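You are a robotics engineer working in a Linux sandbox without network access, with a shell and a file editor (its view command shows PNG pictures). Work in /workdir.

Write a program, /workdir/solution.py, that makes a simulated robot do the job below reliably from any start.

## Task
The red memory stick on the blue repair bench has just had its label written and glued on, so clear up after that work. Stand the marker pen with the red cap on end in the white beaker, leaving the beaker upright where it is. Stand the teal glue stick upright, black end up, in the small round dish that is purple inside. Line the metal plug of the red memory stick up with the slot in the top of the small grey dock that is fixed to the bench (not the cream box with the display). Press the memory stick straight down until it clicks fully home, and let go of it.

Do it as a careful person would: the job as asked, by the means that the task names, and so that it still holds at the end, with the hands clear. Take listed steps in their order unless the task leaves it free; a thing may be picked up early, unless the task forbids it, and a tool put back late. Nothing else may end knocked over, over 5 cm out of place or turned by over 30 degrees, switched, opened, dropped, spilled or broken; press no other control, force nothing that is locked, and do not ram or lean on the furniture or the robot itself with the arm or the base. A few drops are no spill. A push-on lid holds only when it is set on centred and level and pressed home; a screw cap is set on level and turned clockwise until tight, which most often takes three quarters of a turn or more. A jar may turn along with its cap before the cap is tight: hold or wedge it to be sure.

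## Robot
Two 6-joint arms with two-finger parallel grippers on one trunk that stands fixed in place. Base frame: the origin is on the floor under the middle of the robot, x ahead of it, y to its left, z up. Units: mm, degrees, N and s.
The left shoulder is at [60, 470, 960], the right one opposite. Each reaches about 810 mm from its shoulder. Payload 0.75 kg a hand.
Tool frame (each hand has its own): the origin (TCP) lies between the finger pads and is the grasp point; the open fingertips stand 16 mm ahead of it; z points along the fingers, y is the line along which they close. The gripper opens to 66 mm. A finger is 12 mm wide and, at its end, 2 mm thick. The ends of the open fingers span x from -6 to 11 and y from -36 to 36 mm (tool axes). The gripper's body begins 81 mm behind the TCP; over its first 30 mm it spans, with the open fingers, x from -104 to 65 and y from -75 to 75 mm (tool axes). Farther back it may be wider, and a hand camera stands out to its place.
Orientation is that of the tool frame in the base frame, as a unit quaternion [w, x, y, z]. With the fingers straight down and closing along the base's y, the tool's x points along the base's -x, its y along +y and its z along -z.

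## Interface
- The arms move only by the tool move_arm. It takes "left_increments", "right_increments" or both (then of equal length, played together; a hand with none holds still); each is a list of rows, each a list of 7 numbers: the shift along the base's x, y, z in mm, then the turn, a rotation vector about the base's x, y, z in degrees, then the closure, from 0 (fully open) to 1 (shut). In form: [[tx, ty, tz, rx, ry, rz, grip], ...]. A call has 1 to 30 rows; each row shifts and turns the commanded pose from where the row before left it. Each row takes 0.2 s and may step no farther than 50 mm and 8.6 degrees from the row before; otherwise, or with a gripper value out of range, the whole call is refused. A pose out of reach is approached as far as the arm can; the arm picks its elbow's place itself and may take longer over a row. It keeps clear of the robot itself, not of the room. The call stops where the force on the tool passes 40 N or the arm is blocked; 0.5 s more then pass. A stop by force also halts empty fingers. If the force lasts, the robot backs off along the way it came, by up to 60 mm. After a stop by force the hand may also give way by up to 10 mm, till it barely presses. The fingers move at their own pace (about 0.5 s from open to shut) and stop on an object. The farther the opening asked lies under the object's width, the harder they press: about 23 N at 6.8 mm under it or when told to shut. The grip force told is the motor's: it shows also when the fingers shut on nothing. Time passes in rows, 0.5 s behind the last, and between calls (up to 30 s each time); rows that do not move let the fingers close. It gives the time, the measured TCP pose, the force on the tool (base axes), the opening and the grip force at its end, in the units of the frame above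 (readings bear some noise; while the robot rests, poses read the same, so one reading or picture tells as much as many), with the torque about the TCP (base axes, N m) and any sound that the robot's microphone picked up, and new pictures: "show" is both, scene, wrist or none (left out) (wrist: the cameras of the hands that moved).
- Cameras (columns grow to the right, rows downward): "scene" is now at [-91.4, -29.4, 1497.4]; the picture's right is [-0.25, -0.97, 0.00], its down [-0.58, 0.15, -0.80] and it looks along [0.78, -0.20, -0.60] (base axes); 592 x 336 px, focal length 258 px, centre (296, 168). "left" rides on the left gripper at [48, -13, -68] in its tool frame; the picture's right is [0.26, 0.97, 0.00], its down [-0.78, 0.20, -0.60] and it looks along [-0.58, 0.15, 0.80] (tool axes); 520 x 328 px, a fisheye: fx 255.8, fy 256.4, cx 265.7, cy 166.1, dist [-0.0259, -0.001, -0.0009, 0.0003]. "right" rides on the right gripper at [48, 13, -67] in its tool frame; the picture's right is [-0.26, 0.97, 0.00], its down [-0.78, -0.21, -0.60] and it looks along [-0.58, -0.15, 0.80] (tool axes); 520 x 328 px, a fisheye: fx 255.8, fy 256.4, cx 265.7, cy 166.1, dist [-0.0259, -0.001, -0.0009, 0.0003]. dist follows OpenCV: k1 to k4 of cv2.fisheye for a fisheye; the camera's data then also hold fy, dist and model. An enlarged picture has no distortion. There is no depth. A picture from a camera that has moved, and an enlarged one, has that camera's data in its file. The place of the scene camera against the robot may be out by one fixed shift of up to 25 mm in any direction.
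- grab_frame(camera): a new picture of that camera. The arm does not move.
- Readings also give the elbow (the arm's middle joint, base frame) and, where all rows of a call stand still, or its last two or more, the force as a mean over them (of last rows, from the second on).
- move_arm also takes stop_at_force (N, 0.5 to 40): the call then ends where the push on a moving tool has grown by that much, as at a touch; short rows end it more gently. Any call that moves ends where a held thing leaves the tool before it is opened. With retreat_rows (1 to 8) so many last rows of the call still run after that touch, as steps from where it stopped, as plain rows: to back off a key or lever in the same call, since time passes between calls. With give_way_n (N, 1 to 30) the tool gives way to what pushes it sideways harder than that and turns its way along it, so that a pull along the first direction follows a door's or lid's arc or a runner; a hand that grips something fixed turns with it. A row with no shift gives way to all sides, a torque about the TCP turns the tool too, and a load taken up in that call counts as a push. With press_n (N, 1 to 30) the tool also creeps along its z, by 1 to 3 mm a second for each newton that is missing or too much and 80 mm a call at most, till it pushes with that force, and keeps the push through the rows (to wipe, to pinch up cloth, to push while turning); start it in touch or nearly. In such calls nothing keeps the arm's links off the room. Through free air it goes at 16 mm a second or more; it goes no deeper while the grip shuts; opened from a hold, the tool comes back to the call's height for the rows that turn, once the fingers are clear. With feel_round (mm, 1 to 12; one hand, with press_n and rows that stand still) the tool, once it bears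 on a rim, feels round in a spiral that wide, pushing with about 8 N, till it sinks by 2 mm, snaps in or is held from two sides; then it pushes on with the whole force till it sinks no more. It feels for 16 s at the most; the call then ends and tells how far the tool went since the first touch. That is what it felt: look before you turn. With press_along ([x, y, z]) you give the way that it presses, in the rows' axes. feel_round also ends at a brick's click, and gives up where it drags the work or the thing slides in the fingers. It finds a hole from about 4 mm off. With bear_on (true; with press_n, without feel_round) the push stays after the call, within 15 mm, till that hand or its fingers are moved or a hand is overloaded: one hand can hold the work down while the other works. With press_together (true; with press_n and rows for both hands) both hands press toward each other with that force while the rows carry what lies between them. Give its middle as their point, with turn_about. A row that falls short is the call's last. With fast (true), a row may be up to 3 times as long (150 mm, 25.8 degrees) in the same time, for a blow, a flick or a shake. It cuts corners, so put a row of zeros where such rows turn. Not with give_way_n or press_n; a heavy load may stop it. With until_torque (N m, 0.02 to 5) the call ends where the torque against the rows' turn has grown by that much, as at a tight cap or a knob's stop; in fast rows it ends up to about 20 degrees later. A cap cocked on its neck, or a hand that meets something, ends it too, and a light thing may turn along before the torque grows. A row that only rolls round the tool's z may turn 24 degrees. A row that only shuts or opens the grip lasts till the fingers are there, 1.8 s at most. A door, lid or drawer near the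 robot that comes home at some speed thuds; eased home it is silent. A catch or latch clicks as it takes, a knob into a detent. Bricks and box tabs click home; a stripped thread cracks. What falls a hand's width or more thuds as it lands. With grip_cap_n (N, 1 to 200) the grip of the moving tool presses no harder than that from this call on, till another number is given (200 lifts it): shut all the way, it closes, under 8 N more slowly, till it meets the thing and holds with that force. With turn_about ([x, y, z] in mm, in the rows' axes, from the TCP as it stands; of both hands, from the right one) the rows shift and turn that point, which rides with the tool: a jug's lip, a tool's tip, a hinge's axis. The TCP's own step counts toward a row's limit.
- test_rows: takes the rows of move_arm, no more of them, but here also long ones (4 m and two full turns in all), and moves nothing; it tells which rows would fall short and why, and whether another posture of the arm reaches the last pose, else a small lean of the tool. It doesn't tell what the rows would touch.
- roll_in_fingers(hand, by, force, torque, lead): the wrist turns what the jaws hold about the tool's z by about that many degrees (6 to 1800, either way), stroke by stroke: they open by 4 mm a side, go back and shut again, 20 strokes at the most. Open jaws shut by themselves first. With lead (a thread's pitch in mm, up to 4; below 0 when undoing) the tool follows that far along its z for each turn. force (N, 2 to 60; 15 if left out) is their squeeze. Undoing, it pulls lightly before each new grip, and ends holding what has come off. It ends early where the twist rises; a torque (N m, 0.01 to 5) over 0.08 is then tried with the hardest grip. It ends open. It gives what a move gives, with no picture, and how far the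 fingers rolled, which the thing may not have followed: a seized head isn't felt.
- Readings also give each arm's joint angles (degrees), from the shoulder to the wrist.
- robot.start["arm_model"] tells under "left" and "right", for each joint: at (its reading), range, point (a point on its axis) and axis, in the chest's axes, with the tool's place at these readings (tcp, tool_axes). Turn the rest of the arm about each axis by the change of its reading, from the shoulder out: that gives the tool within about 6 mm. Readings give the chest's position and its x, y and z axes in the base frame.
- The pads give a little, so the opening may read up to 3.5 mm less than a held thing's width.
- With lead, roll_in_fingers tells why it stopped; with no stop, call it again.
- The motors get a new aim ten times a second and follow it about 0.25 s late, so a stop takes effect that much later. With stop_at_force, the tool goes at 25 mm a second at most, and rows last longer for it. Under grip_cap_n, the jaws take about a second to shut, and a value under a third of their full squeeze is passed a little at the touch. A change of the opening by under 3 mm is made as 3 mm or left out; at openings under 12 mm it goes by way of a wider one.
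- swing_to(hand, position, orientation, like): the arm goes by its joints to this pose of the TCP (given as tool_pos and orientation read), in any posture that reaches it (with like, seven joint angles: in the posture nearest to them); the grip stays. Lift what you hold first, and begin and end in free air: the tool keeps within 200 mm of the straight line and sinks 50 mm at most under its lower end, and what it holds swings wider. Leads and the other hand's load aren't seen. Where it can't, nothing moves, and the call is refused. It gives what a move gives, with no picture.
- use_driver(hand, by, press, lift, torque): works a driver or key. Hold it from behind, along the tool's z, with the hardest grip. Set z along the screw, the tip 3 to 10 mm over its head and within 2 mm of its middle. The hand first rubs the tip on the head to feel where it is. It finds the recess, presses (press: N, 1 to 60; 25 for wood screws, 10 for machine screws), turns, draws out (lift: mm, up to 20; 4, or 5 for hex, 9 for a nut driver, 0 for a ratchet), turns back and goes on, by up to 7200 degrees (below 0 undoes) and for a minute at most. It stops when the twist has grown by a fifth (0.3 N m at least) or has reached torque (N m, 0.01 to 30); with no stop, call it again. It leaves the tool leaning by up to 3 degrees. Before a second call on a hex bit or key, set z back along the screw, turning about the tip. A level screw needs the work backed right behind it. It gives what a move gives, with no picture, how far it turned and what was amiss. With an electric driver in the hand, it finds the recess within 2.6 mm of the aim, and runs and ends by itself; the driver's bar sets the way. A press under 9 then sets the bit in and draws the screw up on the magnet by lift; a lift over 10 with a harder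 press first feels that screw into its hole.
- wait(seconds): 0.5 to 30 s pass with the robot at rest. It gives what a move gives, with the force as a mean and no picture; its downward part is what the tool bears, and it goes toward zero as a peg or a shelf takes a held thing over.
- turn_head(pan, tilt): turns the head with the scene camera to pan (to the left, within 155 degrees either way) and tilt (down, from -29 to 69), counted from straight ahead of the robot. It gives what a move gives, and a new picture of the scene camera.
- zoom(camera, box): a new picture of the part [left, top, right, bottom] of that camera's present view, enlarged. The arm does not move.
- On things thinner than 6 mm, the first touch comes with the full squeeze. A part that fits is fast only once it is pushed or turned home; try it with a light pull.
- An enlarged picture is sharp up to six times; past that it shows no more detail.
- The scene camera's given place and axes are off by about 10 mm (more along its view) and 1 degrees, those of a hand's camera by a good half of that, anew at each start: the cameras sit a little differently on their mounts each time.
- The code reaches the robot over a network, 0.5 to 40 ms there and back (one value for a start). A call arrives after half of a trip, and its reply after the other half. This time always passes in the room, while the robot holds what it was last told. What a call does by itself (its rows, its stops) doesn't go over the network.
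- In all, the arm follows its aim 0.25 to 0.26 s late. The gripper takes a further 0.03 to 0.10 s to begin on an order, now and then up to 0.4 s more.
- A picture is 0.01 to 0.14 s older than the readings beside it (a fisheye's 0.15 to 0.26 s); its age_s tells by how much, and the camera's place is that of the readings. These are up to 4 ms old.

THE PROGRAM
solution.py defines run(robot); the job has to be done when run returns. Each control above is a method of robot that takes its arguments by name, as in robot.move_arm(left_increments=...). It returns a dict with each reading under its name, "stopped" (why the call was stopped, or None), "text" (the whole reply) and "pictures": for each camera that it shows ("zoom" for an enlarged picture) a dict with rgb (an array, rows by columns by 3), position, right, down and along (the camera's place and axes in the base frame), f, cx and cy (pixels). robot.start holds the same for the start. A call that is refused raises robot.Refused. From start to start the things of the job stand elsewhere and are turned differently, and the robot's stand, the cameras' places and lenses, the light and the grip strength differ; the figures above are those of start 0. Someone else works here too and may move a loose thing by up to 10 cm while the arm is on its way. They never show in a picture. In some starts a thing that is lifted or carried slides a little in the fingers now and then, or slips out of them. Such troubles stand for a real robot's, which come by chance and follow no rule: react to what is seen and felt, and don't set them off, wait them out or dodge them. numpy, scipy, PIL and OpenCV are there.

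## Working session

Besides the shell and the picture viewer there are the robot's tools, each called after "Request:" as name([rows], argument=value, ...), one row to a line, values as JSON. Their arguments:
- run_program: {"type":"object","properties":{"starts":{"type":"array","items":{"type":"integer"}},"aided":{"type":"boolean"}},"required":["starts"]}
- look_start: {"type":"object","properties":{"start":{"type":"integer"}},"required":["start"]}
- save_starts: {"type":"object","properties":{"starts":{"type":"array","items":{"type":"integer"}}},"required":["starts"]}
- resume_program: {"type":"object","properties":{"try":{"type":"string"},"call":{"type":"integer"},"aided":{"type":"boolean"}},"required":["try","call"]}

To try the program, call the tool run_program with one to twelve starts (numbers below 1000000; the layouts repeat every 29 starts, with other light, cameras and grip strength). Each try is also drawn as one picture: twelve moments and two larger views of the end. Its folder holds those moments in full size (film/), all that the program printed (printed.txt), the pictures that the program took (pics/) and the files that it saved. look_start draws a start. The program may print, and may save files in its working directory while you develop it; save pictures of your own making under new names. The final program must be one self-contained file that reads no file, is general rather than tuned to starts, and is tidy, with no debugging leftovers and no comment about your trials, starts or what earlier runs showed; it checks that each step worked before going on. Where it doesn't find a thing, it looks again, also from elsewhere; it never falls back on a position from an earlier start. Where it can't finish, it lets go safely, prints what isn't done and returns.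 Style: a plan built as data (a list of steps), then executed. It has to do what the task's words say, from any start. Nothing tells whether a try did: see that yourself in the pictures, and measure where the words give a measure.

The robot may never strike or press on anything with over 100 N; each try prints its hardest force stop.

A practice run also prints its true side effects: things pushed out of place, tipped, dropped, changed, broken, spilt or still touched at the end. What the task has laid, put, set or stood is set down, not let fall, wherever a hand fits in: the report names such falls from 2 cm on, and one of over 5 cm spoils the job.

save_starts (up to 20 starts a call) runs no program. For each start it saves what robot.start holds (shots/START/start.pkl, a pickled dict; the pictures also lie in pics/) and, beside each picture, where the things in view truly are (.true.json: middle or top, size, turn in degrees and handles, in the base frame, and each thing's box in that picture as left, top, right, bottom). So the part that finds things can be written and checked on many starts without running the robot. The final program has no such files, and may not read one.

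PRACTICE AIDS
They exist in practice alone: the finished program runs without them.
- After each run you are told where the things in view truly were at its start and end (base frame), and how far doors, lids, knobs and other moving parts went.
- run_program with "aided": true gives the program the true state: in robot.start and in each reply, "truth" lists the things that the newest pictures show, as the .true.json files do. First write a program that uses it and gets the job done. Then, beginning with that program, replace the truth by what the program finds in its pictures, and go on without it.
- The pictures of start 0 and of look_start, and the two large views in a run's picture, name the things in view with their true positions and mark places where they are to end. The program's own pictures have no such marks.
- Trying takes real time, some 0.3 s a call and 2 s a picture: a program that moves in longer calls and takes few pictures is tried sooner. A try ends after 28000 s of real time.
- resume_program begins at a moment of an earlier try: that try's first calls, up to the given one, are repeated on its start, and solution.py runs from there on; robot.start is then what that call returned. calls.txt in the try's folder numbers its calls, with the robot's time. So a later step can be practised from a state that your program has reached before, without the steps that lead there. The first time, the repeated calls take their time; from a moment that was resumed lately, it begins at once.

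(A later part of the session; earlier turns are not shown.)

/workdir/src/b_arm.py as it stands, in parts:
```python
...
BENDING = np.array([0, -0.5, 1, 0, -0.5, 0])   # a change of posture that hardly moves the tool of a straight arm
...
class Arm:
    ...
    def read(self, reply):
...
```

```bash
cd /workdir; cat src/g_plan.py src/h_moves.py src/i_plug.py
```

```text
# ---------------------------------------------------------------- planning

APPROACH = 40.0   # from where the fingers go straight at a thing
LIFT = 45.0
BEST_EASE = 2.0
FAIR_MERIT = 2.2   # of picking and seating together; under it the thing is better moved first

Grip = namedtuple("Grip", "arm hold opening merit")   # hold: the thing's pose in the tool frame
Seat = namedtuple("Seat", "entry final merit")        # poses of the thing, against its target


def backed(T, distance):
    """A tool pose drawn back along the fingers."""
    return T @ pose((0, 0, -distance))


def room(shop, T, opening, ignore=(), load=None):
    """The hand's distance, with the points of its load, from the bench and the things on it."""
    tips, rest = hand_points(round(opening))
    rest = carry(T, rest if load is None else np.vstack([rest, load]))
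    points = np.vstack([carry(T, tips), rest])
    return min([rest[:, 2].min() - BENCH_TOP, FAR] + [thing.distance(points) for thing in shop.standing(*ignore)])


def ease(shop, arm, poses, opening, ignore=()):
    """How comfortably a hand takes these poses: None if it cannot, else up to BEST_EASE."""
    postures = list(itertools.takewhile(lambda q: joint_room(q) > 1, map(arm.posture, poses)))
    if len(postures) < len(poses):
        return None
    spaces = list(itertools.takewhile(lambda space: space > 3, (room(shop, T, opening, ignore) for T in poses)))
    if len(spaces) < len(poses):
        return None
    stretch = max(0, STRETCHED - min(q[2] for q in postures)) / 90
    return (BEST_EASE - np.exp(-min(map(joint_room, postures)) / 6) - np.exp(-(min(spaces) - 3) / 7)
            - stretch - (max(abs(q[3]) for q in postures) / 170) ** 2)


def route(shop, arm, goal):
    """The postures of a way to a goal that keeps off things, and keeps a load low and over the bench.

    It is sought by A* among detours, upward and inward, from the even way between the joint angles.
    """
    load = carry(arm.hold, arm.held.points) if arm.held else None
    even = [arm.q] + by_joints(arm.q, goal)
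    ends = [(T, room(shop, T, arm.opening, load=load)) for T in map(arm.corrected, (arm.q, goal))]
    ceiling = max(wrist_height(arm.name, q) for q in [arm.parked] + even) + 5
    middle = shop.things["box"].pose[:3, 3] if arm.held else None

    @lru_cache(maxsize=None)
    def posture(k, up, inward):
        q = posture(k, 0, inward - 1) if inward else even[k]
        if inward:
            way = 20 * unit((middle - arm.corrected(q)[:3, 3]) * [1, 1, 0])
            q = q + np.r_[np.linalg.solve(levers(arm.name, q)[:3].T, way), 0, 0, 0]
        return q - [0, 2 * up, 0, 0, 0, 0]

    def toll(q):
        if min(joint_room(q), 3) < min(*map(joint_room, (arm.q, goal)), 3) or wrist_height(arm.name, q) > ceiling:
            return 1000.0
        T = arm.corrected(q)
        wanted = min(arm.berth, *(space + 0.2 * gap(T, end)[0] for end, space in ends))
        cramped = max(0, wanted - room(shop, T, arm.opening, load=load)) ** 2
        if load is None:
            return cramped
        place = (T @ arm.hold)[:3, 3]
        exposed = np.exp(-shop.margin(place) / max(0.5 * (place[2] - BENCH_TOP), 15))
        return cramped + 12 * exposed + (max(0, STRETCHED - q[2]) / 8) ** 2

    last, tolls, seen = (len(even) - 1, 0, 0), {}, set()
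    queue = [(0.0, 0.0, [(0, 0, 0)])]
    while queue[0][2][-1] != last:
        _, cost, way = heapq.heappop(queue)
        if way[-1] in seen:
            continue
        seen.add(way[-1])
        for step in itertools.product((0, 1), (-1, 0, 1), (-1, 0, 1) if arm.held else (0,)):
            k, up, inward = node = tuple(np.add(way[-1], step))
            if k < len(even) and -8 <= up <= 15 and 0 <= inward <= 5 and node not in seen:
                if node not in tolls:
                    tolls[node] = toll(posture(*node))
                onward = cost + 1 + 0.2 * np.abs(step[1:]).sum() + tolls[node]
                heapq.heappush(queue, (onward + max(last[0] - k, abs(up), inward), onward, way + [node]))
    path = np.array([posture(*node) for node in queue[0][2]])
    return [*((path[:-2] + 2 * path[1:-1] + path[2:]) / 4), goal]


def grip_poses(thing, stations):
    """Tool poses in which the fingers can close on a resting thing, at stations along its axis.

    Each comes with the angle by which the hand is rolled about a lying thing to gain reach.
    """
    middle, axis = thing.pose[:3, 3], thing.pose[:3, 2]
    if is_upright(thing.pose):
        turns = range(0, 360, 15 if thing.round else 180)
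        for turn, tilt, station in itertools.product(turns, (35, 45, 55, 65), stations):
            yield backed(pose(middle + axis * station, leaning(heading(thing.pose[:3, 1]) + turn, tilt)), 5), 0
        return
    rolls = [roll for roll in range(-28, 29, 7) if abs(roll) <= thing.most_roll]
    level = thing.levelled(thing.pose)
    half = np.ptp(carry(level, thing.corners) @ np.cross(level[:3, 2], UP)) / 2
    depth = min(level[2, 3] - BENCH_TOP - 0.3, 9.5)   # of the fingertips under the axis
    for way, tilt, spin, roll, station in itertools.product((1, -1), range(0, 51, 5), (0, 180), rolls, stations):
        R = rot(*(roll * axis)) @ leaning(heading(way * axis), tilt, spin)
        height = np.abs(R[2]) @ [4.9, half + 1.7, FINGER_TIP] - depth
        yield backed(pose(middle + axis * station, R), height / abs(R[2, 2])), abs(roll)


def pick_ease(shop, arm, thing, T, opening):
    return ease(shop, arm, [T, raised(T, LIFT), backed(T, APPROACH)], opening, [thing])


def grips(shop, arms, thing, stations, side=0):
    """The ways in which the arms can pick a thing up, the best first.

    With side 1 or -1 the thing must reach out towards the hand camera or away from it.
    """
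    found = []
    for arm, (T, roll) in itertools.product(arms, grip_poses(thing, stations)):
        hold = inv(T) @ thing.pose
        if side * hold[0, 3] < 0 or joint_room(arm.posture(T)) < 1:
            continue
        loss = (roll / thing.most_roll) ** 1.5 + sum(
            0.4 for tried in thing.tried if tried.arm is arm and gap(tried.hold, hold)[1] < 9)
        for play, tightness in ((16, 0.0), (9, 0.25)):
            opening = thing.across(hold) + play
            merit = pick_ease(shop, arm, thing, T, opening)
            if merit is not None:
                found.append(Grip(arm, hold, opening, merit - loss - tightness))
                break
    return sorted(found, key=lambda grip: -grip.merit)


def seats(shop, step, arm, hold):
    """The ways in which an arm can stand a thing that it holds so in the step's target."""
    thing, target = shop.things[step.thing], shop.things[step.into]
    flip = rot(x=180.0 * (inv(hold)[2, 3] < 0 and step.either_end))
    for yaw, lean in itertools.product(step.yaws, step.leans):
        R = rot(z=yaw) @ flip
        R = rot(*(lean * R @ hold[1, :3])) @ R
        up = R[:, 2] * np.sign(R[2, 2])
        final = pose(thing.length / 6 * up * [1, 1, 0] + UP * (step.floor - (thing.corners @ R[2]).min()), R)
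        entry = shifted(final, up * step.depth - unit(R @ hold[2, :3] * [1, 1, 0]) * step.standoff)
        merit = ease(shop, arm, [target.pose @ T @ inv(hold) for T in (final, entry)], thing.across(hold) + 10, [thing])
        if merit is not None:
            yield Seat(entry, final, merit - 0.3 * abs(lean) / max(*step.leans, 1))


def best_way(shop, step, arms, known):
    """The best grip that both picks the step's thing up and seats it, or None.

    known keeps how well each kind of hold can be seated.
    """
    best = None
    for grip in grips(shop, arms, shop.things[step.thing], step.stations, step.side):
        if best and grip.merit + BEST_EASE < best.merit + 0.1:
            break
        tool = inv(grip.hold)
        twist = np.round(tool[0, :3], 1) * (len(step.yaws) < 3)
        kind = (grip.arm.name, *np.round(tool[2] / [0.05, 0.05, 0.05, 6]), *twist)
        if kind not in known:
            known[kind] = max((seat.merit for seat in seats(shop, step, grip.arm, grip.hold)), default=None)
        if known[kind] is not None and (best is None or grip.merit + known[kind] > best.merit):
            best = grip._replace(merit=grip.merit + known[kind])
    return best


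def spots(shop, thing):
    """Poses in which a thing could rest, the same side up, on bare parts of the bench, in mixed order."""
    margin = cv2.distanceTransform(shop.bare, cv2.DIST_L2, 3) * GRID
    places = bench_grid(BENCH_TOP)[::4, ::4][margin[::4, ::4] > 25]
    ways = [(place, yaw) for place in places for yaw in range(0, 360, 20)
            if np.linalg.norm(place - thing.pose[:3, 3]) < 260]
    for k in np.random.default_rng(0).permutation(len(ways)):
        T = thing.levelled(pose(ways[k][0], rot(z=ways[k][1]) @ thing.pose[:3, :3]))
        points = carry(T, thing.points)
        if (sample(margin, (points[None, :, :2] - WORK_AREA[0]) / GRID).min() > 12
                and all(other.distance(points) > 20 for other in shop.standing(thing))):
            yield T


def better_place(shop, step):
    """A grip, and a pose to set the step's thing down in with it, from which the step can be done."""
    thing = shop.things[step.thing]
    now, known, found = thing.pose, {}, []
    ways = (grips(shop, shop.arms.values(), thing, step.stations)
            or grips(shop, shop.arms.values(), thing, np.linspace(-0.4, 0.4, 7) * thing.length))
    for T in itertools.islice(spots(shop, thing), 120):
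        eases = ((grip, pick_ease(shop, grip.arm, thing, T @ inv(grip.hold), grip.opening)) for grip in ways[:150])
        grip, merit = next(((grip, merit) for grip, merit in eases if (merit or 0) > 1), (None, None))
        if grip:
            thing.pose = T
            onward = best_way(shop, step, shop.arms.values(), known)
            thing.pose = now
            found += [(grip.merit + merit + onward.merit, grip, T)] if onward and onward.merit > FAIR_MERIT else []
        if len(found) >= 5:
            break
    return max(found, key=lambda item: item[0], default=(0, None, None))[1:]


# ------------------------------------------------------------------- moves


def travel(shop, arm, goal):
    arm.follow(route(shop, arm, goal))


def look_at(shop, arm, point, axes, distances):
    """Points an open hand at a point, turned as nearly as it can like axes, and takes its bearings."""
    hinge = unit(np.cross(point - shoulder(arm.name), UP))
    for spare, lean, distance in itertools.product((15, 0), range(0, 61, 10), distances):
        R = rot(*(lean * hinge)) @ axes
        T = pose(point - R @ [-0.15, 0, 1] * distance, R)
        if joint_room(arm.posture(T)) > spare and room(shop, T, FULL_OPENING) >= arm.berth:
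            if arm.opening < FULL_OPENING - 3:
                arm.set_opening(FULL_OPENING)
            travel(shop, arm, arm.posture(T))
            shop.take_bearings(arm)
            return
    raise Trouble(f"the {arm.name} hand cannot get a look at the bench there")


def look_over(shop, grip, thing):
    """Brings a hand near a thing, and makes sure that nothing has been moved meanwhile."""
    look_at(shop, grip.arm, thing.pose[:3, 3], (thing.pose @ inv(grip.hold))[:3, :3], (130, 100, 170, 220))
    for other in shop.standing(thing):
        if not other.fixed and not other.inside and other.pose[2, 3] > BENCH_TOP + 30:
            shop.find(other, within=130)
    shop.sight(grip.arm, thing)


def check_hold(shop, arm):
    """Makes sure that the thing is still between the fingers, and finds how it sits there."""
    if not arm.holding():
        raise Trouble(f"the {arm.held.name} is not between the fingers")
    shop.inspect_hold(arm)


def pick(shop, grip, thing):
    """Takes a thing between the fingers and lifts it."""
    arm = grip.arm
    arm.set_opening(grip.opening)
    travel(shop, arm, arm.posture(backed(thing.pose @ inv(grip.hold), APPROACH)))
    shop.sight(arm, thing)
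    arm.settle(backed(thing.pose @ inv(grip.hold), 0.4 * APPROACH), 1.5)
    shop.sight(arm, thing)
    arm.line(backed(thing.pose @ inv(grip.hold), 3))
    arm.set_opening(thing.across(grip.hold) + 4)
    arm.settle(thing.pose @ inv(grip.hold), 1.0)
    arm.set_opening(0)
    hold = inv(arm.pose) @ thing.pose
    arm.held, arm.hold = thing, shifted(hold, [0, -hold[1, 3], 0])
    thing.inside, thing.clicked = None, False
    arm.line(raised(arm.pose, LIFT))
    check_hold(shop, arm)


def let_go(shop, arm):
    """Opens the fingers a little and draws them back from the thing."""
    thing = arm.held
    thing.pose, arm.held = arm.pose @ arm.hold, None
    arm.set_opening(thing.across(arm.hold) + 12)
    T = arm.pose
    ways = [[between(T, far, s) for s in (0.15, 0.3, 0.5, 0.75, 1)]
            for far in (raised(backed(T, back), up) for back, up in ((55, 0), (40, 25), (20, 45), (0, 55)))]
    way = max(ways, key=lambda poses: sum(room(shop, P, arm.opening, [thing]) for P in poses)
              + 30 * min(0, joint_room(arm.posture(poses[-1]))))
    arm.line(way[-1])


def lower(shop, arm, T):
    """Lowers the held thing into a pose, makes up for any sliding in the fingers, and lets go."""
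    for _ in range(3):
        hold = arm.hold
        arm.settle(T @ inv(hold), 2.0)
        check_hold(shop, arm)
        if close(hold, arm.hold, 4, 4):
            break
    let_go(shop, arm)


def set_down(shop, arm, T):
    """Sets the held thing down on the bench in a resting pose."""
    thing = arm.held
    travel(shop, arm, arm.posture(raised(T, LIFT) @ inv(arm.hold)))
    check_hold(shop, arm)
    lower(shop, arm, raised(T, -1.5))
    thing.pose = T


def best_seat(shop, step, arm):
    """The best way to stand the thing in the step's target, as it is held now."""
    seat = max(seats(shop, step, arm, arm.hold), key=lambda seat: seat.merit, default=None)
    if seat is None:
        raise Trouble(f"the {arm.held.name} cannot be brought to its place as it is held")
    return seat


def bring_over(shop, step, arm):
    """Carries the held thing to just above the step's target. Returns the seat to lower it into."""
    target = shop.things[step.into]
    for _ in range(3):
        seat = best_seat(shop, step, arm)
        aim = target.pose @ seat.entry @ inv(arm.hold)
        travel(shop, arm, arm.posture(raised(aim, 8)))
        check_hold(shop, arm)
        if not target.fixed:
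            shop.watch(arm, target)
        if close(aim, target.pose @ seat.entry @ inv(arm.hold), 20, 7):
            return seat
    raise Trouble(f"the {arm.held.name} does not come to rest above the {target.name}")


def sink_in(shop, step, arm):
    """Lowers the held thing through the mouth of the step's target to its floor, and lets go."""
    thing, target = arm.held, shop.things[step.into]
    seat = bring_over(shop, step, arm)
    for share in (0, 0.3, 0.7, 1):
        arm.settle(target.pose @ between(seat.entry, seat.final, share) @ inv(arm.hold), 2.5)
    thing.inside = target
    let_go(shop, arm)


def stand_on(shop, step, arm):
    """Sets the held thing down on the step's target, so that it stands by itself."""
    target = shop.things[step.into]
    seat = bring_over(shop, step, arm)
    arm.settle(target.pose @ seat.entry @ inv(arm.hold), 2.5)
    lower(shop, arm, target.pose @ seat.final)


def plug_offset(shop, arm, home, doubt):
    """From one close view, corrects the arm's pose and its hold. Returns the plug's way from home.

    doubt is how far, in mm, the arm may be from where it is thought to be.
    """
    stick, dock = arm.held, shop.things["dock"]
    both = np.vstack([carry(arm.pose @ arm.hold, stick.corners), carry(dock.pose, dock.corners)])
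    view = shop.picture(arm.name, both, 3)
    guesses = [raised(dock.pose, share * doubt) for share in (0, -0.3, 0.3, -0.6, 0.6)]
    T, like = locate(dock.parts, guesses, view, doubt, 2.5, doubt * np.repeat([0.7, 0.2], 3),
                     shop.blockers(arm.name, dock))
    if like > SEEN:
        arm.truly_at(dock.pose @ inv(T) @ arm.pose)
        view.camera = dock.pose @ inv(T) @ view.camera
    if shop.inspect_hold(arm, view) < SEEN or like < SEEN and doubt > 10:
        raise Trouble("the hand camera does not show the plug and the slot clearly")
    tip = [0, 0, -stick.length / 2]
    return carry(arm.pose @ arm.hold, tip) - carry(home, tip)


def press_home(arm, home):
    """Pushes the held stick straight down, harder step by step, then eases off to a light push."""
    slack, trim = arm.command - arm.q, np.zeros(3)
    level = home @ inv(arm.hold)
    for force in range(3, 31, 3):
        clicked, off = arm.clicked, arm.pose[:3, 3] - level[:3, 3]
        trim -= 0.7 * off * [1, 1, 0]
        q = arm.posture(shifted(level, trim + UP * off[2]))
        arm.send([q + slack + strain(arm.name, q, -force * UP)] * 3)
        if clicked or off[2] < -5:
            break
    light = arm.q - arm.lag - PLAY / 2 + strain(arm.name, arm.q, -7 * UP)
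    arm.send([arm.command + (light - arm.command) * share for share in (0.3, 0.6, 1, 1)])


def plug_in(shop, step, arm):
    """Lines the held stick's plug up with the dock's slot, presses it home and lets go."""
    stick, dock = arm.held, shop.things[step.into]
    seat = bring_over(shop, step, arm)
    home = dock.pose @ seat.final
    arm.line(dock.pose @ seat.entry @ inv(arm.hold))
    plug_offset(shop, arm, home, 16)
    for _ in range(4):
        for height, doubt in ((14, 7), (8.5, 4), (8.5, 4), (8.5, 4), (8.5, 4)):
            arm.settle(raised(home, height) @ inv(arm.hold), height / 10)
            offset = plug_offset(shop, arm, home, doubt)
            if np.hypot(*offset[:2]) < 1.2 and offset[2] < 11:
                break
        arm.sounds.clear()
        arm.line(raised(home, 0.5) @ inv(arm.hold), 2.0, free=False)
        if plug_offset(shop, arm, home, 1.5)[2] < 4.5:
            press_home(arm, home)
            if arm.clicked:
                let_go(shop, arm)
                stick.pose, stick.inside, stick.clicked = home, dock, arm.clicked
                return
        arm.line(raised(arm.pose, 12), 3.0)
        check_hold(shop, arm)
    raise Trouble("the memory stick does not click home")
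```

```bash
cd /workdir; cat src/x_check.py src/y_steps.py src/z_run.py src/e_things.py; cat dev/stretch.py dev/sum.sh
```

```text
# ------------------------------------------------------------------ checks


def pen_in_beaker(shop, pen, beaker, camera):
    """Whether a red end of the pen shows in the mouth of the beaker."""
    mouth = carry(beaker.pose, turned((42, 45), (54, 80), sides=16))
    view = shop.picture(camera, mouth, 15)
    region = cv2.fillConvexPoly(np.zeros_like(view.mask("red")), cv2.convexHull(np.int32(view.project(mouth))), 1)
    if (view.mask("red") * region).sum() * view.pixel_size(mouth[0]) ** 2 < 40:
        return False
    pen.pose = raised(beaker.pose, 12)
    return True


def glue_in_dish(shop, glue, dish, camera):
    """Whether the glue stick is seen upright, black end up, inside the rim of the dish."""
    T, like = shop.confirm(glue, camera, raised(glue.resting(dish.pose[:3, 3], np.eye(3)), 3), 22.0)
    if like < SEEN or np.linalg.norm(T[:2, 3] - dish.pose[:2, 3]) > 21:
        return False
    glue.pose = T
    return True


def stick_in_dock(shop, stick, dock, camera):
    """Whether the memory stick is seen standing in the slot of the dock."""
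    home = raised(dock.pose, SLOT_FLOOR + stick.length / 2)
    T, like = shop.confirm(stick, camera, home, 4.0, (3, 3, 1, 2, 2, 2))
    if like < SEEN or gap(T, home)[0] > 6:
        return False
    stick.pose = home
    return True




# -------------------------------------------------------------------- plan

# A step takes a thing and stands it in a target, by place; check tells whether it is seen there.
#   clicks: whether it must also have clicked home
#   stations: where the fingers may take the thing, along its axis from its middle
#   side: whether the held thing reaches towards the hand camera (1) or away from it (-1)
#   either_end, yaws, leans: how the thing may be turned in the target
#   floor: where its lower end comes to, from the target's middle
#   depth, standoff: how far above that, and how far back, it is first held for a look
Step = namedtuple("Step", "words thing into place check clicks stations side either_end yaws leans "
                          "floor depth standoff")

PLAN = [
    Step("stand the marker pen in the beaker", "pen", "beaker", sink_in, pen_in_beaker, clicks=False,
         stations=(-56, -47, 47, 54), side=-1, either_end=True, yaws=range(0, 360, 15),
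         leans=(0, -8, 8, -16, 16), floor=-50.0, depth=130.0, standoff=0.0),
    Step("stand the glue stick in the dish", "glue", "dish", stand_on, glue_in_dish, clicks=False,
         stations=(7, 18), side=1, either_end=False, yaws=range(0, 360, 15),
         leans=(0, -4, 4), floor=-3.5, depth=30.0, standoff=0.0),
    Step("press the memory stick into the dock", "stick", "dock", plug_in, stick_in_dock, clicks=True,
         stations=(12,), side=1, either_end=False, yaws=(0, 180),
         leans=(0,), floor=SLOT_FLOOR, depth=18.0, standoff=30.0),
]
TRIES = 7          # for each step
SEARCH_TRIES = 4   # how many of them a search uses up that finds nothing from any viewpoint
DONE, OPEN, UNSEEN = "done", "open", "unseen"


# ----------------------------------------------------------------- running


def put_back(shop, arm):
    """Sets the held thing down where it was taken from, or else on a bare spot within reach."""
    thing = arm.held
    shop.inspect_hold(arm)
    arm.line(raised(arm.pose, 15))
    places = itertools.chain([thing.pose] if shop.vacant(thing, thing.pose) else [], spots(shop, thing))
    reachable = (T for T in places
                 if pick_ease(shop, arm, thing, raised(T, 3) @ inv(arm.hold), arm.opening + 12) is not None)
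    set_down(shop, arm, next(reachable, thing.pose))


def clear_hands(shop):
    """Sets down whatever a hand still holds, and takes both hands off the bench."""
    for arm in shop.arms.values():
        if arm.holding():
            put_back(shop, arm)
        arm.held = None
        if np.abs(arm.q - arm.parked).max() > 5:
            if room(shop, arm.pose, arm.opening) < 10:
                arm.line(raised(backed(arm.pose, 25), 15))
            travel(shop, arm, arm.parked)


def viewpoints(shop):
    """Cameras to look with, one after another: the head as it is, the head turned, then each hand."""
    yield "scene"
    known = [thing.pose[:3, 3] for thing in shop.standing()]
    middle = np.mean(known, axis=0) if known else np.r_[WORK_AREA.mean(0), BENCH_TOP]
    ray = middle - shop.head_given[:3, 3]
    for aside in (0, -20, 20):
        shop.turn_head(heading(ray) + aside, angle(ray, UP) - 90)
        yield "scene"
    for arm in shop.arms.values() if known else ():
        point = middle + 0.2 * (shoulder(arm.name) - middle) * [1, 1, 0]
        try:
            look_at(shop, arm, point, leaning(heading(point - shoulder(arm.name)), 5), (220, 170, 270))
        except Trouble as trouble:
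            print(f"Trouble: {trouble}")
        else:
            yield arm.name
        clear_hands(shop)


def assess(shop, step, camera, found):
    """What one camera tells about a step. found collects the targets that have been seen afresh."""
    thing, target = shop.things[step.thing], shop.things[step.into]
    if not (target in found or shop.find(target, camera)
            or not thing.inside and shop.find(thing, camera) and shop.find(target, camera)):
        return UNSEEN
    found.add(target)
    thing.inside = target if thing.pose is not None and step.check(shop, thing, target, camera) else None
    if thing.inside:
        return DONE if thing.clicked == step.clicks else OPEN
    return OPEN if shop.find(thing, camera) else UNSEEN


def review(shop, wanted):
    """Looks at the whole job afresh, from elsewhere too while one of the wanted steps is unseen."""
    states, found = dict.fromkeys(PLAN, UNSEEN), set()
    for camera in viewpoints(shop):
        states.update({step: assess(shop, step, camera, found) for step in PLAN if states[step] == UNSEEN})
        if all(states[step] != UNSEEN for step in wanted):
            break
    clear_hands(shop)
    return states


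def examine(shop, thing):
    """Tells with the nearer hand's camera how a thing has come to lie, where that is in doubt."""
    point, rests = thing.pose[:3, 3], list(shop.lookalikes(thing, thing.pose))
    if len(rests) > 1:
        arm = min(shop.arms.values(), key=lambda arm: np.linalg.norm(point - shoulder(arm.name)))
        look_at(shop, arm, point, leaning(heading(point - shoulder(arm.name)), 10), (130, 170, 220))
        thing.pose = max(rests, key=lambda rest: shop.confirm(thing, arm.name, rest, 16.0, NEAR_BENCH)[1])
        clear_hands(shop)


def carry_out(shop, step):
    """Does one step. Where its thing lies awkwardly, it is first set down in a better place."""
    thing = shop.things[step.thing]
    shop.map_bench()
    if thing.tried:
        examine(shop, thing)
    grip = best_way(shop, step, shop.arms.values(), {})
    if not thing.inside and (grip is None or grip.merit < FAIR_MERIT):
        way, spot = better_place(shop, step)
        if way:
            thing.tried.append(way)
            look_over(shop, way, thing)
            pick(shop, way, thing)
            set_down(shop, way.arm, spot)
            thing.tried.clear()
            clear_hands(shop)
            shop.find(thing)
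            grip = best_way(shop, step, shop.arms.values(), {})
    if grip is None:
        raise Trouble(f"no hand can take the {thing.name} so as to {step.words}")
    try:
        look_over(shop, grip, thing)
        grip = best_way(shop, step, [grip.arm], {}) or grip
    finally:
        thing.tried.append(grip)
    pick(shop, grip, thing)
    step.place(shop, step, grip.arm)


def run(robot):
    """Works through the plan, and tells at the end what is done and what is not."""
    shop = Workshop(robot)
    tries, states = dict.fromkeys(PLAN, TRIES), dict.fromkeys(PLAN, UNSEEN)
    for _ in range(TRIES * len(PLAN) + 5):
        try:
            clear_hands(shop)
            wanted = [step for step in PLAN if tries[step] > 0]
            states = review(shop, wanted)
            step = next((step for step in wanted if states[step] != DONE), None)
            if step is None:
                break
            tries[step] -= 1 if states[step] == OPEN else SEARCH_TRIES
            if states[step] == UNSEEN:
                raise Trouble(f"the things are not seen that it takes to {step.words}")
            carry_out(shop, step)
        except (Trouble, robot.Refused) as trouble:
            print(f"Trouble: {trouble}")
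    for step, state in states.items():
        print(f"{'Done' if state == DONE else 'Not done'}: {step.words}")
# ------------------------------------------------------------------ things

BENCH_TOP = 900.0
FINGER_TIP = 16.0
SLOT_FLOOR = 10.0   # how far above the middle of the dock the plug ends when it is home
FAR = 45.0   # distances beyond this count as clear
LYING = np.array([[0.0, 0.0, 1.0], [1.0, 0.0, 0.0], [0.0, 1.0, 0.0]])   # z along the bench, y up


class Thing:
    """A thing on the bench: its visible parts about its middle, how it can rest, and where it is."""

    def __init__(self, name, parts, rests, bulk=None, fixed=False, most_roll=28):
        self.name, self.parts, self.rests, self.fixed = name, parts, rests, fixed
        self.most_roll = most_roll   # how far a hand that picks it up may be rolled about its axis
        self.bulk = [Part(None, corners) for corners in bulk] if bulk else parts   # what the hand must avoid
        self.corners = np.vstack([part.corners for part in parts])
        self.length = np.ptp(self.corners[:, 2])
        self.round = np.isclose(*np.ptp(self.corners[:, :2], axis=0))
        self.radius = max(np.linalg.norm(part.corners, axis=1).max() for part in self.bulk)
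        self.grain = np.clip(self.radius / 9, 3.0, 10.0)
        self.points = surface(parts, 12)
        self.pose = None
        self.inside = None     # the thing that it stands in
        self.clicked = False   # whether it has clicked home there
        self.tried = []        # the grips used on it so far; a new try should differ

    def across(self, hold):
        """Its width between fingers that hold it so."""
        return np.ptp(self.corners[:, :2] @ unit(hold[1, :2]))

    def has_heading(self, T):
        """Whether it shows how it is turned about the vertical."""
        return not (self.round and is_upright(T))

    def resting(self, place, R):
        """The pose in which it rests on the bench at this place when turned so."""
        return pose([place[0], place[1], BENCH_TOP - (self.corners @ R[2]).min()], R)

    def levelled(self, T):
        """The resting pose that is nearest to a pose."""
        R = max((R for R, _ in self.rests), key=lambda R: abs(R[2] @ T[2, :3]))
        return self.resting(T[:3, 3], rot(z=heading(T[:3, :3] @ R[0]) * self.has_heading(R)) @ R)

    def slid(self, rest, T):
        """A resting pose, shifted and turned on the bench to where a fit has put it."""
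        return varied(rest, straying(T, rest) * [1, 1, 0, 0, 0, self.has_heading(rest)])

    def distance(self, points):
        """How near the nearest of the points comes to it, up to FAR."""
        near = points[np.linalg.norm(points - self.pose[:3, 3], axis=1) < self.radius + FAR]
        near = carry(inv(self.pose), near)
        return min(part.depth(near).min(initial=FAR) for part in self.bulk)


def make_things():
    """The things of the job. A way to rest is a rotation, with the headings in which it is sought."""
    upright, level = (np.eye(3), [0]), (np.eye(3), range(0, 180, 10))
    lying, on_edge = (LYING, range(0, 360, 10)), (LYING @ rot(z=90), [])
    case = block((-90, 90), (-60, 60), (-20, 20), 7)
    body, slot = block((-30, 30), (-20, 20), (-15, 10), 3), block((-9.4, 9.4), (-5.85, 5.85), (10, 15))
    return {
        "box": Thing("cream box", [Part("cream", case)], [level], fixed=True,
                     bulk=[case, block((-80, 80), (-50, 50), (20, 36)), block((-112, 112), (-50, 50), (-20, -14))]),
        "beaker": Thing("beaker", [Part("white", turned((36.2, -60), (44, 60)))], [upright],
                        bulk=ring((33, -60), (40.5, 60))),
        "glue": Thing("glue stick", [Part("teal", turned((12.85, -43.8), (12.85, 37.4))),
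                                     Part("purple", turned((11.8, -49), (11.8, -43.8))),
                                     Part("black", turned((13.15, 37.4), (13.15, 49)))], [upright, lying]),
        "dish": Thing("dish", [Part("purple", turned((31.9, 5.8), (31.9, 6.05))),
                               Part(None, turned((35, -6), (35, 6)))], [upright],
                      bulk=ring((31.5, -6), (31.5, 6)) + [turned((35, -6), (35, -3.5), sides=12)]),
        "dock": Thing("dock", [Part("grey", body), Part("black", slot)], [level], fixed=True,
                      bulk=[body, slot, block((-50, 50), (-13, 13), (-15, -9))]),
        "pen": Thing("marker pen", [Part("red", turned((9.15, 20.8), (9.15, 63.3), (7, 67.5))),
                                    Part("white", turned((8.7, -59.7), (8.7, 18.6))),
                                    Part("red", turned((8.7, -67.5), (8.7, -59.7)))], [lying]),
        "stick": Thing("memory stick", [Part("red", block((-9, 9), (-4.5, 4.5), (-11.5, 20.5), 2)),
                                        Part("metal", block((-6, 6), (-2.25, 2.25), (-20.5, -11.5)))],
                       [lying, on_edge], most_roll=14),
    }


@lru_cache(maxsize=None)
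def finger_parts(opening):
    """The front and the rear pieces of both fingers, in the tool frame."""
    tip = [(x, y, FINGER_TIP) for x in (-4.9, 4.9) for y in (0, 1.7)]
    middle = [(-18.5, 3.8, -22), (16.4, 3.8, -22), (-14.5, 18.8, -22), (12.5, 18.8, -22)]
    root = [(x, y, -75) for x in (-32, 30) for y in (9, 30)]
    return [[Part("black", (np.array(piece) + [0, opening / 2, 0]) * [1, side, 1], creases=False) for side in (-1, 1)]
            for piece in (tip + middle, middle + root)]


HAND_BODY = [Part(None, corners) for corners in (
    block((-28, 28), (-75, 75), (-105, -78)), block((-104, 0), (-27, 27), (-135, -81)),
    block((40, 66), (-28, 28), (-105, -65)), turned((45, -105), (45, -230), sides=8))]


@lru_cache(maxsize=None)
def hand_points(opening):
    """Points on the fronts of the fingers, and on the rest of the hand."""
    front, rear = finger_parts(opening)
    return surface(front, 6), surface(rear + HAND_BODY, 12)



def run(robot):
    np.set_printoptions(suppress=True,precision=1)
    arm=Arm(robot,'left')
    def say(n,T): print(n,'q',arm.q[[1,2,4]],'lag',arm.lag[[1,2,4]],'err',(arm.pose-T)[:3,3])
    for el in (45,25,14):
        q=np.array([29.2,40.-el/2,el,-13.7,80.-el/2,-161.7]); T=arm.corrected(q)
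        arm.follow(by_joints(arm.q,q)); say('travel %d'%el,T)
        arm.line(T); arm.line(T); say(' settle',T)
        B=raised(T,-130); arm.line(B); say(' down',B); arm.line(B)
#!/bin/bash
for d in /workdir/runs/$1*; do echo "== $(basename $d) $(grep END $d/log.txt) $(grep -c '^carry_out' $d/log.txt) rounds, $(grep -c 'better_place' $d/log.txt) reloc"; grep -E "TROUBLE|TEXT|Error|cpu [1-9][0-9]" $d/log.txt | grep -v "END\|heard: snap" | cut -c1-170; grep -v "^Trouble" $d/printed.txt | grep -v "^Done"; done
```

```bash
cd /workdir; python3 - <<'E'
p='src/b_arm.py'
s=open(p).read()
lines=[l for l in s.split('\n') if not (l.startswith('ELBOW_LAG') or l.startswith('BENDING') or 'self.lag -= BENDING' in l)]
open(p,'w').write('\n'.join(lines))
E
dev/mk.sh; diff solution.py /tmp/final_036.py; cat src/f_look.py; cat dev/ends.py
```

```text
1313,1314c1313,1314
<     for share in (0, 0.3, 0.7, 1):
<         arm.settle(target.pose @ between(seat.entry, seat.final, share) @ inv(arm.hold), 2.5)
---
>     arm.settle(target.pose @ seat.entry @ inv(arm.hold), 2.5)
>     arm.settle(target.pose @ seat.final @ inv(arm.hold), 2.0)
# ----------------------------------------------------------------- looking

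LIKELY = 0.48   # likeness that confirms a thing where it is expected
SEEN = 0.6      # likeness from which a thing counts as found
CLEAR = 0.75    # likeness that ends a search
ON_BENCH = (20, 20, 0.5, 0.5, 0.5, 10)   # how far a fit may stray, in mm and degrees
NEAR_BENCH = (20, 20, 6, 1, 1, 10)
FREE = (25, 25, 25, 4, 4, 4)
IN_FINGERS = (7, 0.7, 7, 1.5, 8, 1.5)
WORK_AREA = np.array([[120.0, -500.0], [950.0, 600.0]])
GRID = 4.0


def bench_grid(height):
    """Points over the work area; rows run along y and columns along x."""
    grid = np.mgrid[tuple(slice(low, high, GRID) for low, high in WORK_AREA.T)].T
    return np.insert(grid, 2, height, axis=-1)


def locate(parts, guesses, view, radius, grain, spread, blockers=(), keep=4):
    """The pose near the guesses that is most like the picture, and its likeness."""
    found = [fit(parts, guesses[0], view, spread, share * grain, blockers, colours=False) for share in (0.6, 1.8)]
    for T in search(parts, guesses, view, radius, grain, blockers, keep):
        for slack in (2.5 * grain, grain):
            T = fit(parts, T, view, spread, slack, blockers)
        found.append(T)
    handicaps = [0.03 * min(np.linalg.norm(straying(T, guesses[0]) / spread), 4) for T in found]
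    fits = [likeness(parts, T, view, blockers, handicap) for T, handicap in zip(found, handicaps)]
    return max(fits, key=lambda one: one.evidence)[:2]


def slides(hold):
    """The poses that a held thing may have slid into: along its axis and about the pads."""
    pads = pose((0, 0, FINGER_TIP - 5))
    return [pads @ pose(R=rot(y=swing)) @ inv(pads) @ hold @ pose((0, 0, along))
            for along in (0, -5, 5, -11, 11, -18, 18) for swing in (0, -7, 7, -15, 15, -24, 24, -35, 35)]


class Workshop:
    """The robot and what it knows about the things on the bench."""

    def __init__(self, robot):
        self.robot = robot
        self.arms = {name: Arm(robot, name) for name in SIDE}
        self.things = make_things()
        self.lenses = {name: View(picture) for name, picture in robot.start["pictures"].items()}
        self.head_given = self.lenses["scene"].camera
        self.head_fix = np.eye(4)
        self.bare = None   # which points of the bench grid are bare bench top
        self.rim = cv2.convexHull(np.float32(bench_grid(BENCH_TOP)[..., :2]).reshape(-1, 2))   # its outline

    def standing(self, *but):
        """The things whose places are known and that no hand holds."""
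        held = [arm.held for arm in self.arms.values()]
        return [thing for thing in self.things.values() if thing.pose is not None and thing not in [*held, *but]]

    def placed(self, camera, given):
        """Where a camera truly is, from the place that its picture gives."""
        if camera == "scene":
            return self.head_fix @ given
        arm = self.arms[camera]
        mount = np.eye(4) if arm.mount is None else arm.mount
        return arm.pose @ mount @ pose(arm.camera[:3, 3], arm.measured[:3, :3].T @ given[:3, :3])

    def picture(self, camera, points=None, margin=25.0):
        """A new view from a camera: the whole of it, or the part round some points."""
        lens, arm = self.lenses[camera], self.arms.get(camera)
        if points is None:
            reply = self.robot.grab_frame(camera=camera)
        else:
            lens.camera = self.placed(camera, arm.measured @ arm.camera if arm else self.head_given)
            pixels, border = lens.project(points), margin / lens.pixel_size(points.mean(0))
            low, high = np.clip([pixels.min(0) - border, pixels.max(0) + border], 0, lens.size)
            half = np.minimum(np.maximum((high - low) / 2, [50, 30]), lens.size / 2)
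            middle = np.clip((low + high) / 2, half, lens.size - half)
            reply = self.robot.zoom(camera=camera, box=[int(v) for v in np.r_[middle - half, middle + half]])
        picture, = reply["pictures"].values()
        return View(picture, self.placed(camera, camera_pose(picture)), lens.bench)

    def blockers(self, camera, *but):
        """The parts that may hide something from a camera, each with its pose."""
        found = [(part, thing.pose) for thing in self.standing(*but) for part in thing.parts]
        for name, arm in self.arms.items():
            front, rear = finger_parts(round(arm.opening))
            if camera in (name, "scene"):
                found += [(part, arm.pose) for part in front + rear + HAND_BODY * (camera == "scene")]
                if arm.held and arm.held not in but:
                    found += [(part, arm.pose @ arm.hold) for part in arm.held.parts]
        return found

    def vacant(self, thing, T):
        """Whether a pose is on the bench, and no other thing is known to fill its place."""
        points = carry(T, 0.8 * thing.points)
        others = [other for other in self.standing(thing)
                  if "dish" not in (thing.name, other.name) and other.inside is not thing]
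        return self.margin(T[:3, 3]) > -15 and all(
            part.depth(carry(inv(other.pose), points)).min() > -3 for other in others for part in other.parts)

    def propped(self, thing, T):
        """How a lying thing comes to rest at the place of a pose, on the bench or on the low things there."""
        T = thing.levelled(T)
        along, heights, tilts = np.arange(-0.5, 0.5, 0.02) * thing.length, np.arange(60.0), np.arange(-30, 31)
        under = (T[:3, 3] + along[:, None, None] * T[:3, 2]) * [1, 1, 0] + (BENCH_TOP + heights[:, None]) * UP
        filled = [part.depth(carry(inv(other.pose), under)) < 0
                  for other in self.standing(thing) if other.fixed or other.name == "dish" for part in other.bulk]
        floor = (np.any(filled, axis=0) * heights).max(1)
        lifts = (floor - np.tan(np.radians(tilts))[:, None] * along).max(1)
        return varied(T, np.r_[0, 0, lifts.min(), tilts[lifts.argmin()] * np.cross(T[:3, 2], UP)])

    def lookalikes(self, thing, rest):
        """A resting pose, then the others that look much the same from the scene camera."""
        yield rest
        if is_upright(rest):
            return
        ray, found = self.head_given[:3, 3] - rest[:3, 3], [rest]
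        trials = [shifted(rest, ray / ray[2] * up) @ pose(R=rot(z=turn))
                  for turn in ((0,) if thing.round else (0, 90)) for up in range(-40, 41, 2)]
        others = [self.propped(thing, T) for T in trials]
        misses = np.abs(np.array(others)[:, 2, 3] - np.array(trials)[:, 2, 3])
        for k in np.argsort(misses):
            if misses[k] < 3 and not any(close(others[k], T, 7, 4) for T in found):
                found.append(others[k])
                yield others[k]

    def candidates(self, thing, camera, view):
        """Resting poses of a thing that a view makes likely, sought at the patches of its colour."""
        key = thing.parts[0]
        pixel = view.pixel_size(np.r_[WORK_AREA.mean(0), BENCH_TOP])
        grain, size = max(thing.grain, 1.3 * pixel), np.median(np.ptp(key.corners, axis=0)) / pixel
        patch, around, bench = (cv2.GaussianBlur(view.mask(colour), (0, 0), share * size)
                                for colour, share in ((key.colour, 0.25), (key.colour, 0.9), ("bench", 0.9)))
        merit = (patch - around) * np.minimum(bench, 0.3)
        poses = []
        for R, yaws in thing.rests:
            ways = [thing.resting((0, 0), rot(z=yaw) @ R) for yaw in yaws]
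            places = bench_grid(carry(thing.resting((0, 0), R), key.corners.mean(0))[2])
            pixels = view.project(places)
            score = sample(merit, pixels) * view.inside(pixels)
            for _ in range(8):
                place = places[np.unravel_index(score.argmax(), score.shape)]
                if score.max() > 0.01:
                    poses += [shifted(T, place - carry(T, key.corners.mean(0))) for T in ways]
                score[np.linalg.norm(places - place, axis=-1) < max(25, 0.5 * size * pixel)] = 0
        blockers = self.blockers(camera, thing)
        found = [fit(thing.parts, T, view, ON_BENCH, 2 * grain, blockers)
                 for T in search(thing.parts, poses, view, 3.5 * grain, grain, keep=12)]
        found = [T for T in found if self.vacant(thing, T)]
        found.sort(key=lambda T: -likeness(thing.parts, T, view, blockers).like)
        return [thing.levelled(T) for T in found[:3]]

    def confirm(self, thing, camera, guess, radius=12.0, spread=ON_BENCH):
        """Looks closely where a thing is thought to be. Returns its pose and the likeness."""
        view = self.picture(camera, carry(guess, thing.corners), radius + 12)
        guesses = [varied(guess, np.array([0, 0, 0, 0, 0, yaw])) for yaw in (0, -12, 12, 180)]
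        return locate(thing.parts, guesses, view, radius, thing.grain, spread, self.blockers(camera, thing))

    def level_head(self, guess):
        """Corrects the scene camera's height and tilt so that the fixed box stands on the bench."""
        box = self.things["box"]
        T, like = self.confirm(box, "scene", guess, 30.0, FREE)
        if like > SEEN:
            box.pose = box.levelled(T) if box.pose is None else min(
                (box.pose, box.pose @ pose(R=rot(z=180))), key=lambda B: gap(B, T)[1])
            self.head_fix = box.pose @ inv(T) @ self.head_fix
            self.map_bench()
        return like > SEEN

    def turn_head(self, pan, tilt):
        """Turns the scene camera, and levels it again on the box."""
        reply = self.robot.turn_head(pan=float(pan), tilt=float(tilt))
        self.head_given = camera_pose(reply["pictures"]["scene"])
        if self.things["box"].pose is not None:
            self.level_head(self.things["box"].pose)

    def guesses(self, thing, camera, within):
        """Where a thing may be: first where it was, then wherever the pictures suggest."""
        box, last = self.things["box"], thing.pose
        if last is not None:
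            yield last
        for region in (carry(box.pose, box.corners), None):
            for T in self.candidates(thing, camera, self.picture(camera, region, 260)):
                if last is None or gap(T, last)[0] < within:
                    yield T

    def find(self, thing, camera="scene", within=np.inf):
        """Seeks a resting thing with one camera, up to some distance from where it was. Returns whether it is seen."""
        box = self.things["box"]
        if box.pose is None and not (camera == "scene" and any(
                self.level_head(T) for T in self.candidates(box, camera, self.picture(camera)))):
            return False
        best = SEEN
        for guess in self.guesses(thing, camera, within):
            for rest in self.lookalikes(thing, guess):
                T, like = self.confirm(thing, camera, rest)
                if like > best and self.vacant(thing, T):
                    best, thing.pose = like, thing.slid(rest, T)
                if best > CLEAR:
                    return True
        return best > SEEN

    def map_bench(self):
        """Finds the bare bench top round the box, and its outline, with the scene camera."""
        view, grid = self.picture("scene"), bench_grid(BENCH_TOP)
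        pixels = view.project(grid)
        bare = np.uint8((sample(view.mask("bench"), pixels) > 0.3) & view.inside(pixels))
        _, patches = cv2.connectedComponents(bare)
        near = np.linalg.norm(grid - self.things["box"].pose[:3, 3], axis=-1) < 250
        self.bare = bare * (patches == np.bincount(patches[near], bare[near]).argmax())
        self.rim = cv2.convexHull(np.float32(grid[self.bare > 0][:, :2]))

    def margin(self, point):
        """How far in from the edges of the bench a point lies."""
        return cv2.pointPolygonTest(self.rim, (float(point[0]), float(point[1])), True)

    @staticmethod
    def calibrate(arm, view):
        """Finds how the hand camera sits on its mount, from the outline of the fingers."""
        front, rear = finger_parts(round(arm.opening))
        view.camera = inv(arm.pose) @ view.camera
        found = []
        for T in search(front, [pose((0, 0, z)) for z in range(-24, 25, 3)], view, 20, 2.0, keep=3):
            for _ in range(2):
                T = fit(front, T, view, (6, 6, 6, 0.5, 0.5, 0.5), 4, [(part, T) for part in rear])
            found.append(likeness(front, T, view, [(part, T) for part in rear]))
        best = max(found, key=lambda one: one.like, default=None)
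        if best is None or best.like < CLEAR:
            raise Trouble(f"the {arm.name} camera does not show its fingers clearly")
        arm.mount = inv(best.pose)
        view.camera = arm.pose @ arm.mount @ view.camera

    def take_bearings(self, arm):
        """Corrects an arm's pose by what its camera sees of the known things."""
        view = self.picture(arm.name)
        if arm.mount is None:
            self.calibrate(arm, view)
        things = [thing for thing in self.standing()
                  if not thing.inside and view.inside(view.project(carry(thing.pose, thing.points))).mean() > 0.4]
        if not things:
            return
        origin = pose(np.mean([thing.pose[:3, 3] for thing in things], axis=0))
        parts = [part.moved(inv(origin) @ thing.pose) for thing in things for part in thing.parts]
        blockers, found = self.blockers(arm.name, *self.standing()), []
        for radius, heights in ((25.0 if arm.errors.any() else 49.0, (0, -12, 12)), (84.0, (0, -25, 25, -50, 50))):
            guesses = [varied(origin, np.array([0, 0, z, 0, 0, yaw])) for z in heights for yaw in (0, -4, 4)]
            found.append(locate(parts, guesses, view, radius, 7.0, FREE, blockers, keep=2))
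            T, like = max(found, key=lambda one: one[1])
            if like > SEEN:
                break
        if like > LIKELY:
            arm.truly_at(origin @ inv(T) @ arm.pose)

    def sight(self, arm, thing):
        """Finds a resting thing exactly, with the camera of a hand that is near it."""
        T, like = self.confirm(thing, arm.name, thing.pose, 16.0, NEAR_BENCH)
        now = thing.slid(thing.pose, T)
        if like < LIKELY or gap(now, thing.pose)[1] > 25:
            raise Trouble(f"the {thing.name} is not where it was")
        thing.pose = now
        arm.errors[6:9] += now[:3, 3] - T[:3, 3]

    def watch(self, arm, thing):
        """Finds a loose thing once more, and seeks it afresh if it has been moved."""
        try:
            self.sight(arm, thing)
        except Trouble:
            if not any(self.find(thing, camera) for camera in ("scene", arm.name)):
                raise

    def inspect_hold(self, arm, view=None):
        """Finds how the held thing sits in the fingers. Returns the likeness of that."""
        thing = arm.held
        view = view or self.picture(arm.name, carry(arm.pose @ arm.hold, thing.corners), 20)
        view.camera = inv(arm.pose) @ view.camera
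        blockers = [(part, inv(arm.pose) @ place)
                    for part, place in self.blockers(arm.name, thing, self.things["beaker"])]
        T, like = locate(thing.parts, slides(arm.hold), view, 4.5, 3.0, IN_FINGERS, blockers, keep=6)
        if like > LIKELY:
            arm.hold = T
        return like


import sys,glob,cv2,json,numpy as np
exec(open('/workdir/dev/t.py').read())
ims=[]
for d in sorted(glob.glob(f'/workdir/runs/{sys.argv[1]}_*'),key=lambda d:int(d.split('start')[-1])):
    fs=sorted(glob.glob(d+'/pics/*.png'))
    im=cv2.imread(fs[-1]); im=cv2.resize(im,(444,int(444*im.shape[0]/im.shape[1])),interpolation=cv2.INTER_AREA)
    cv2.putText(im,d.split('_')[-1],(4,16),0,.6,(0,255,255),2); ims.append(im)
sheet(ims,4)
```

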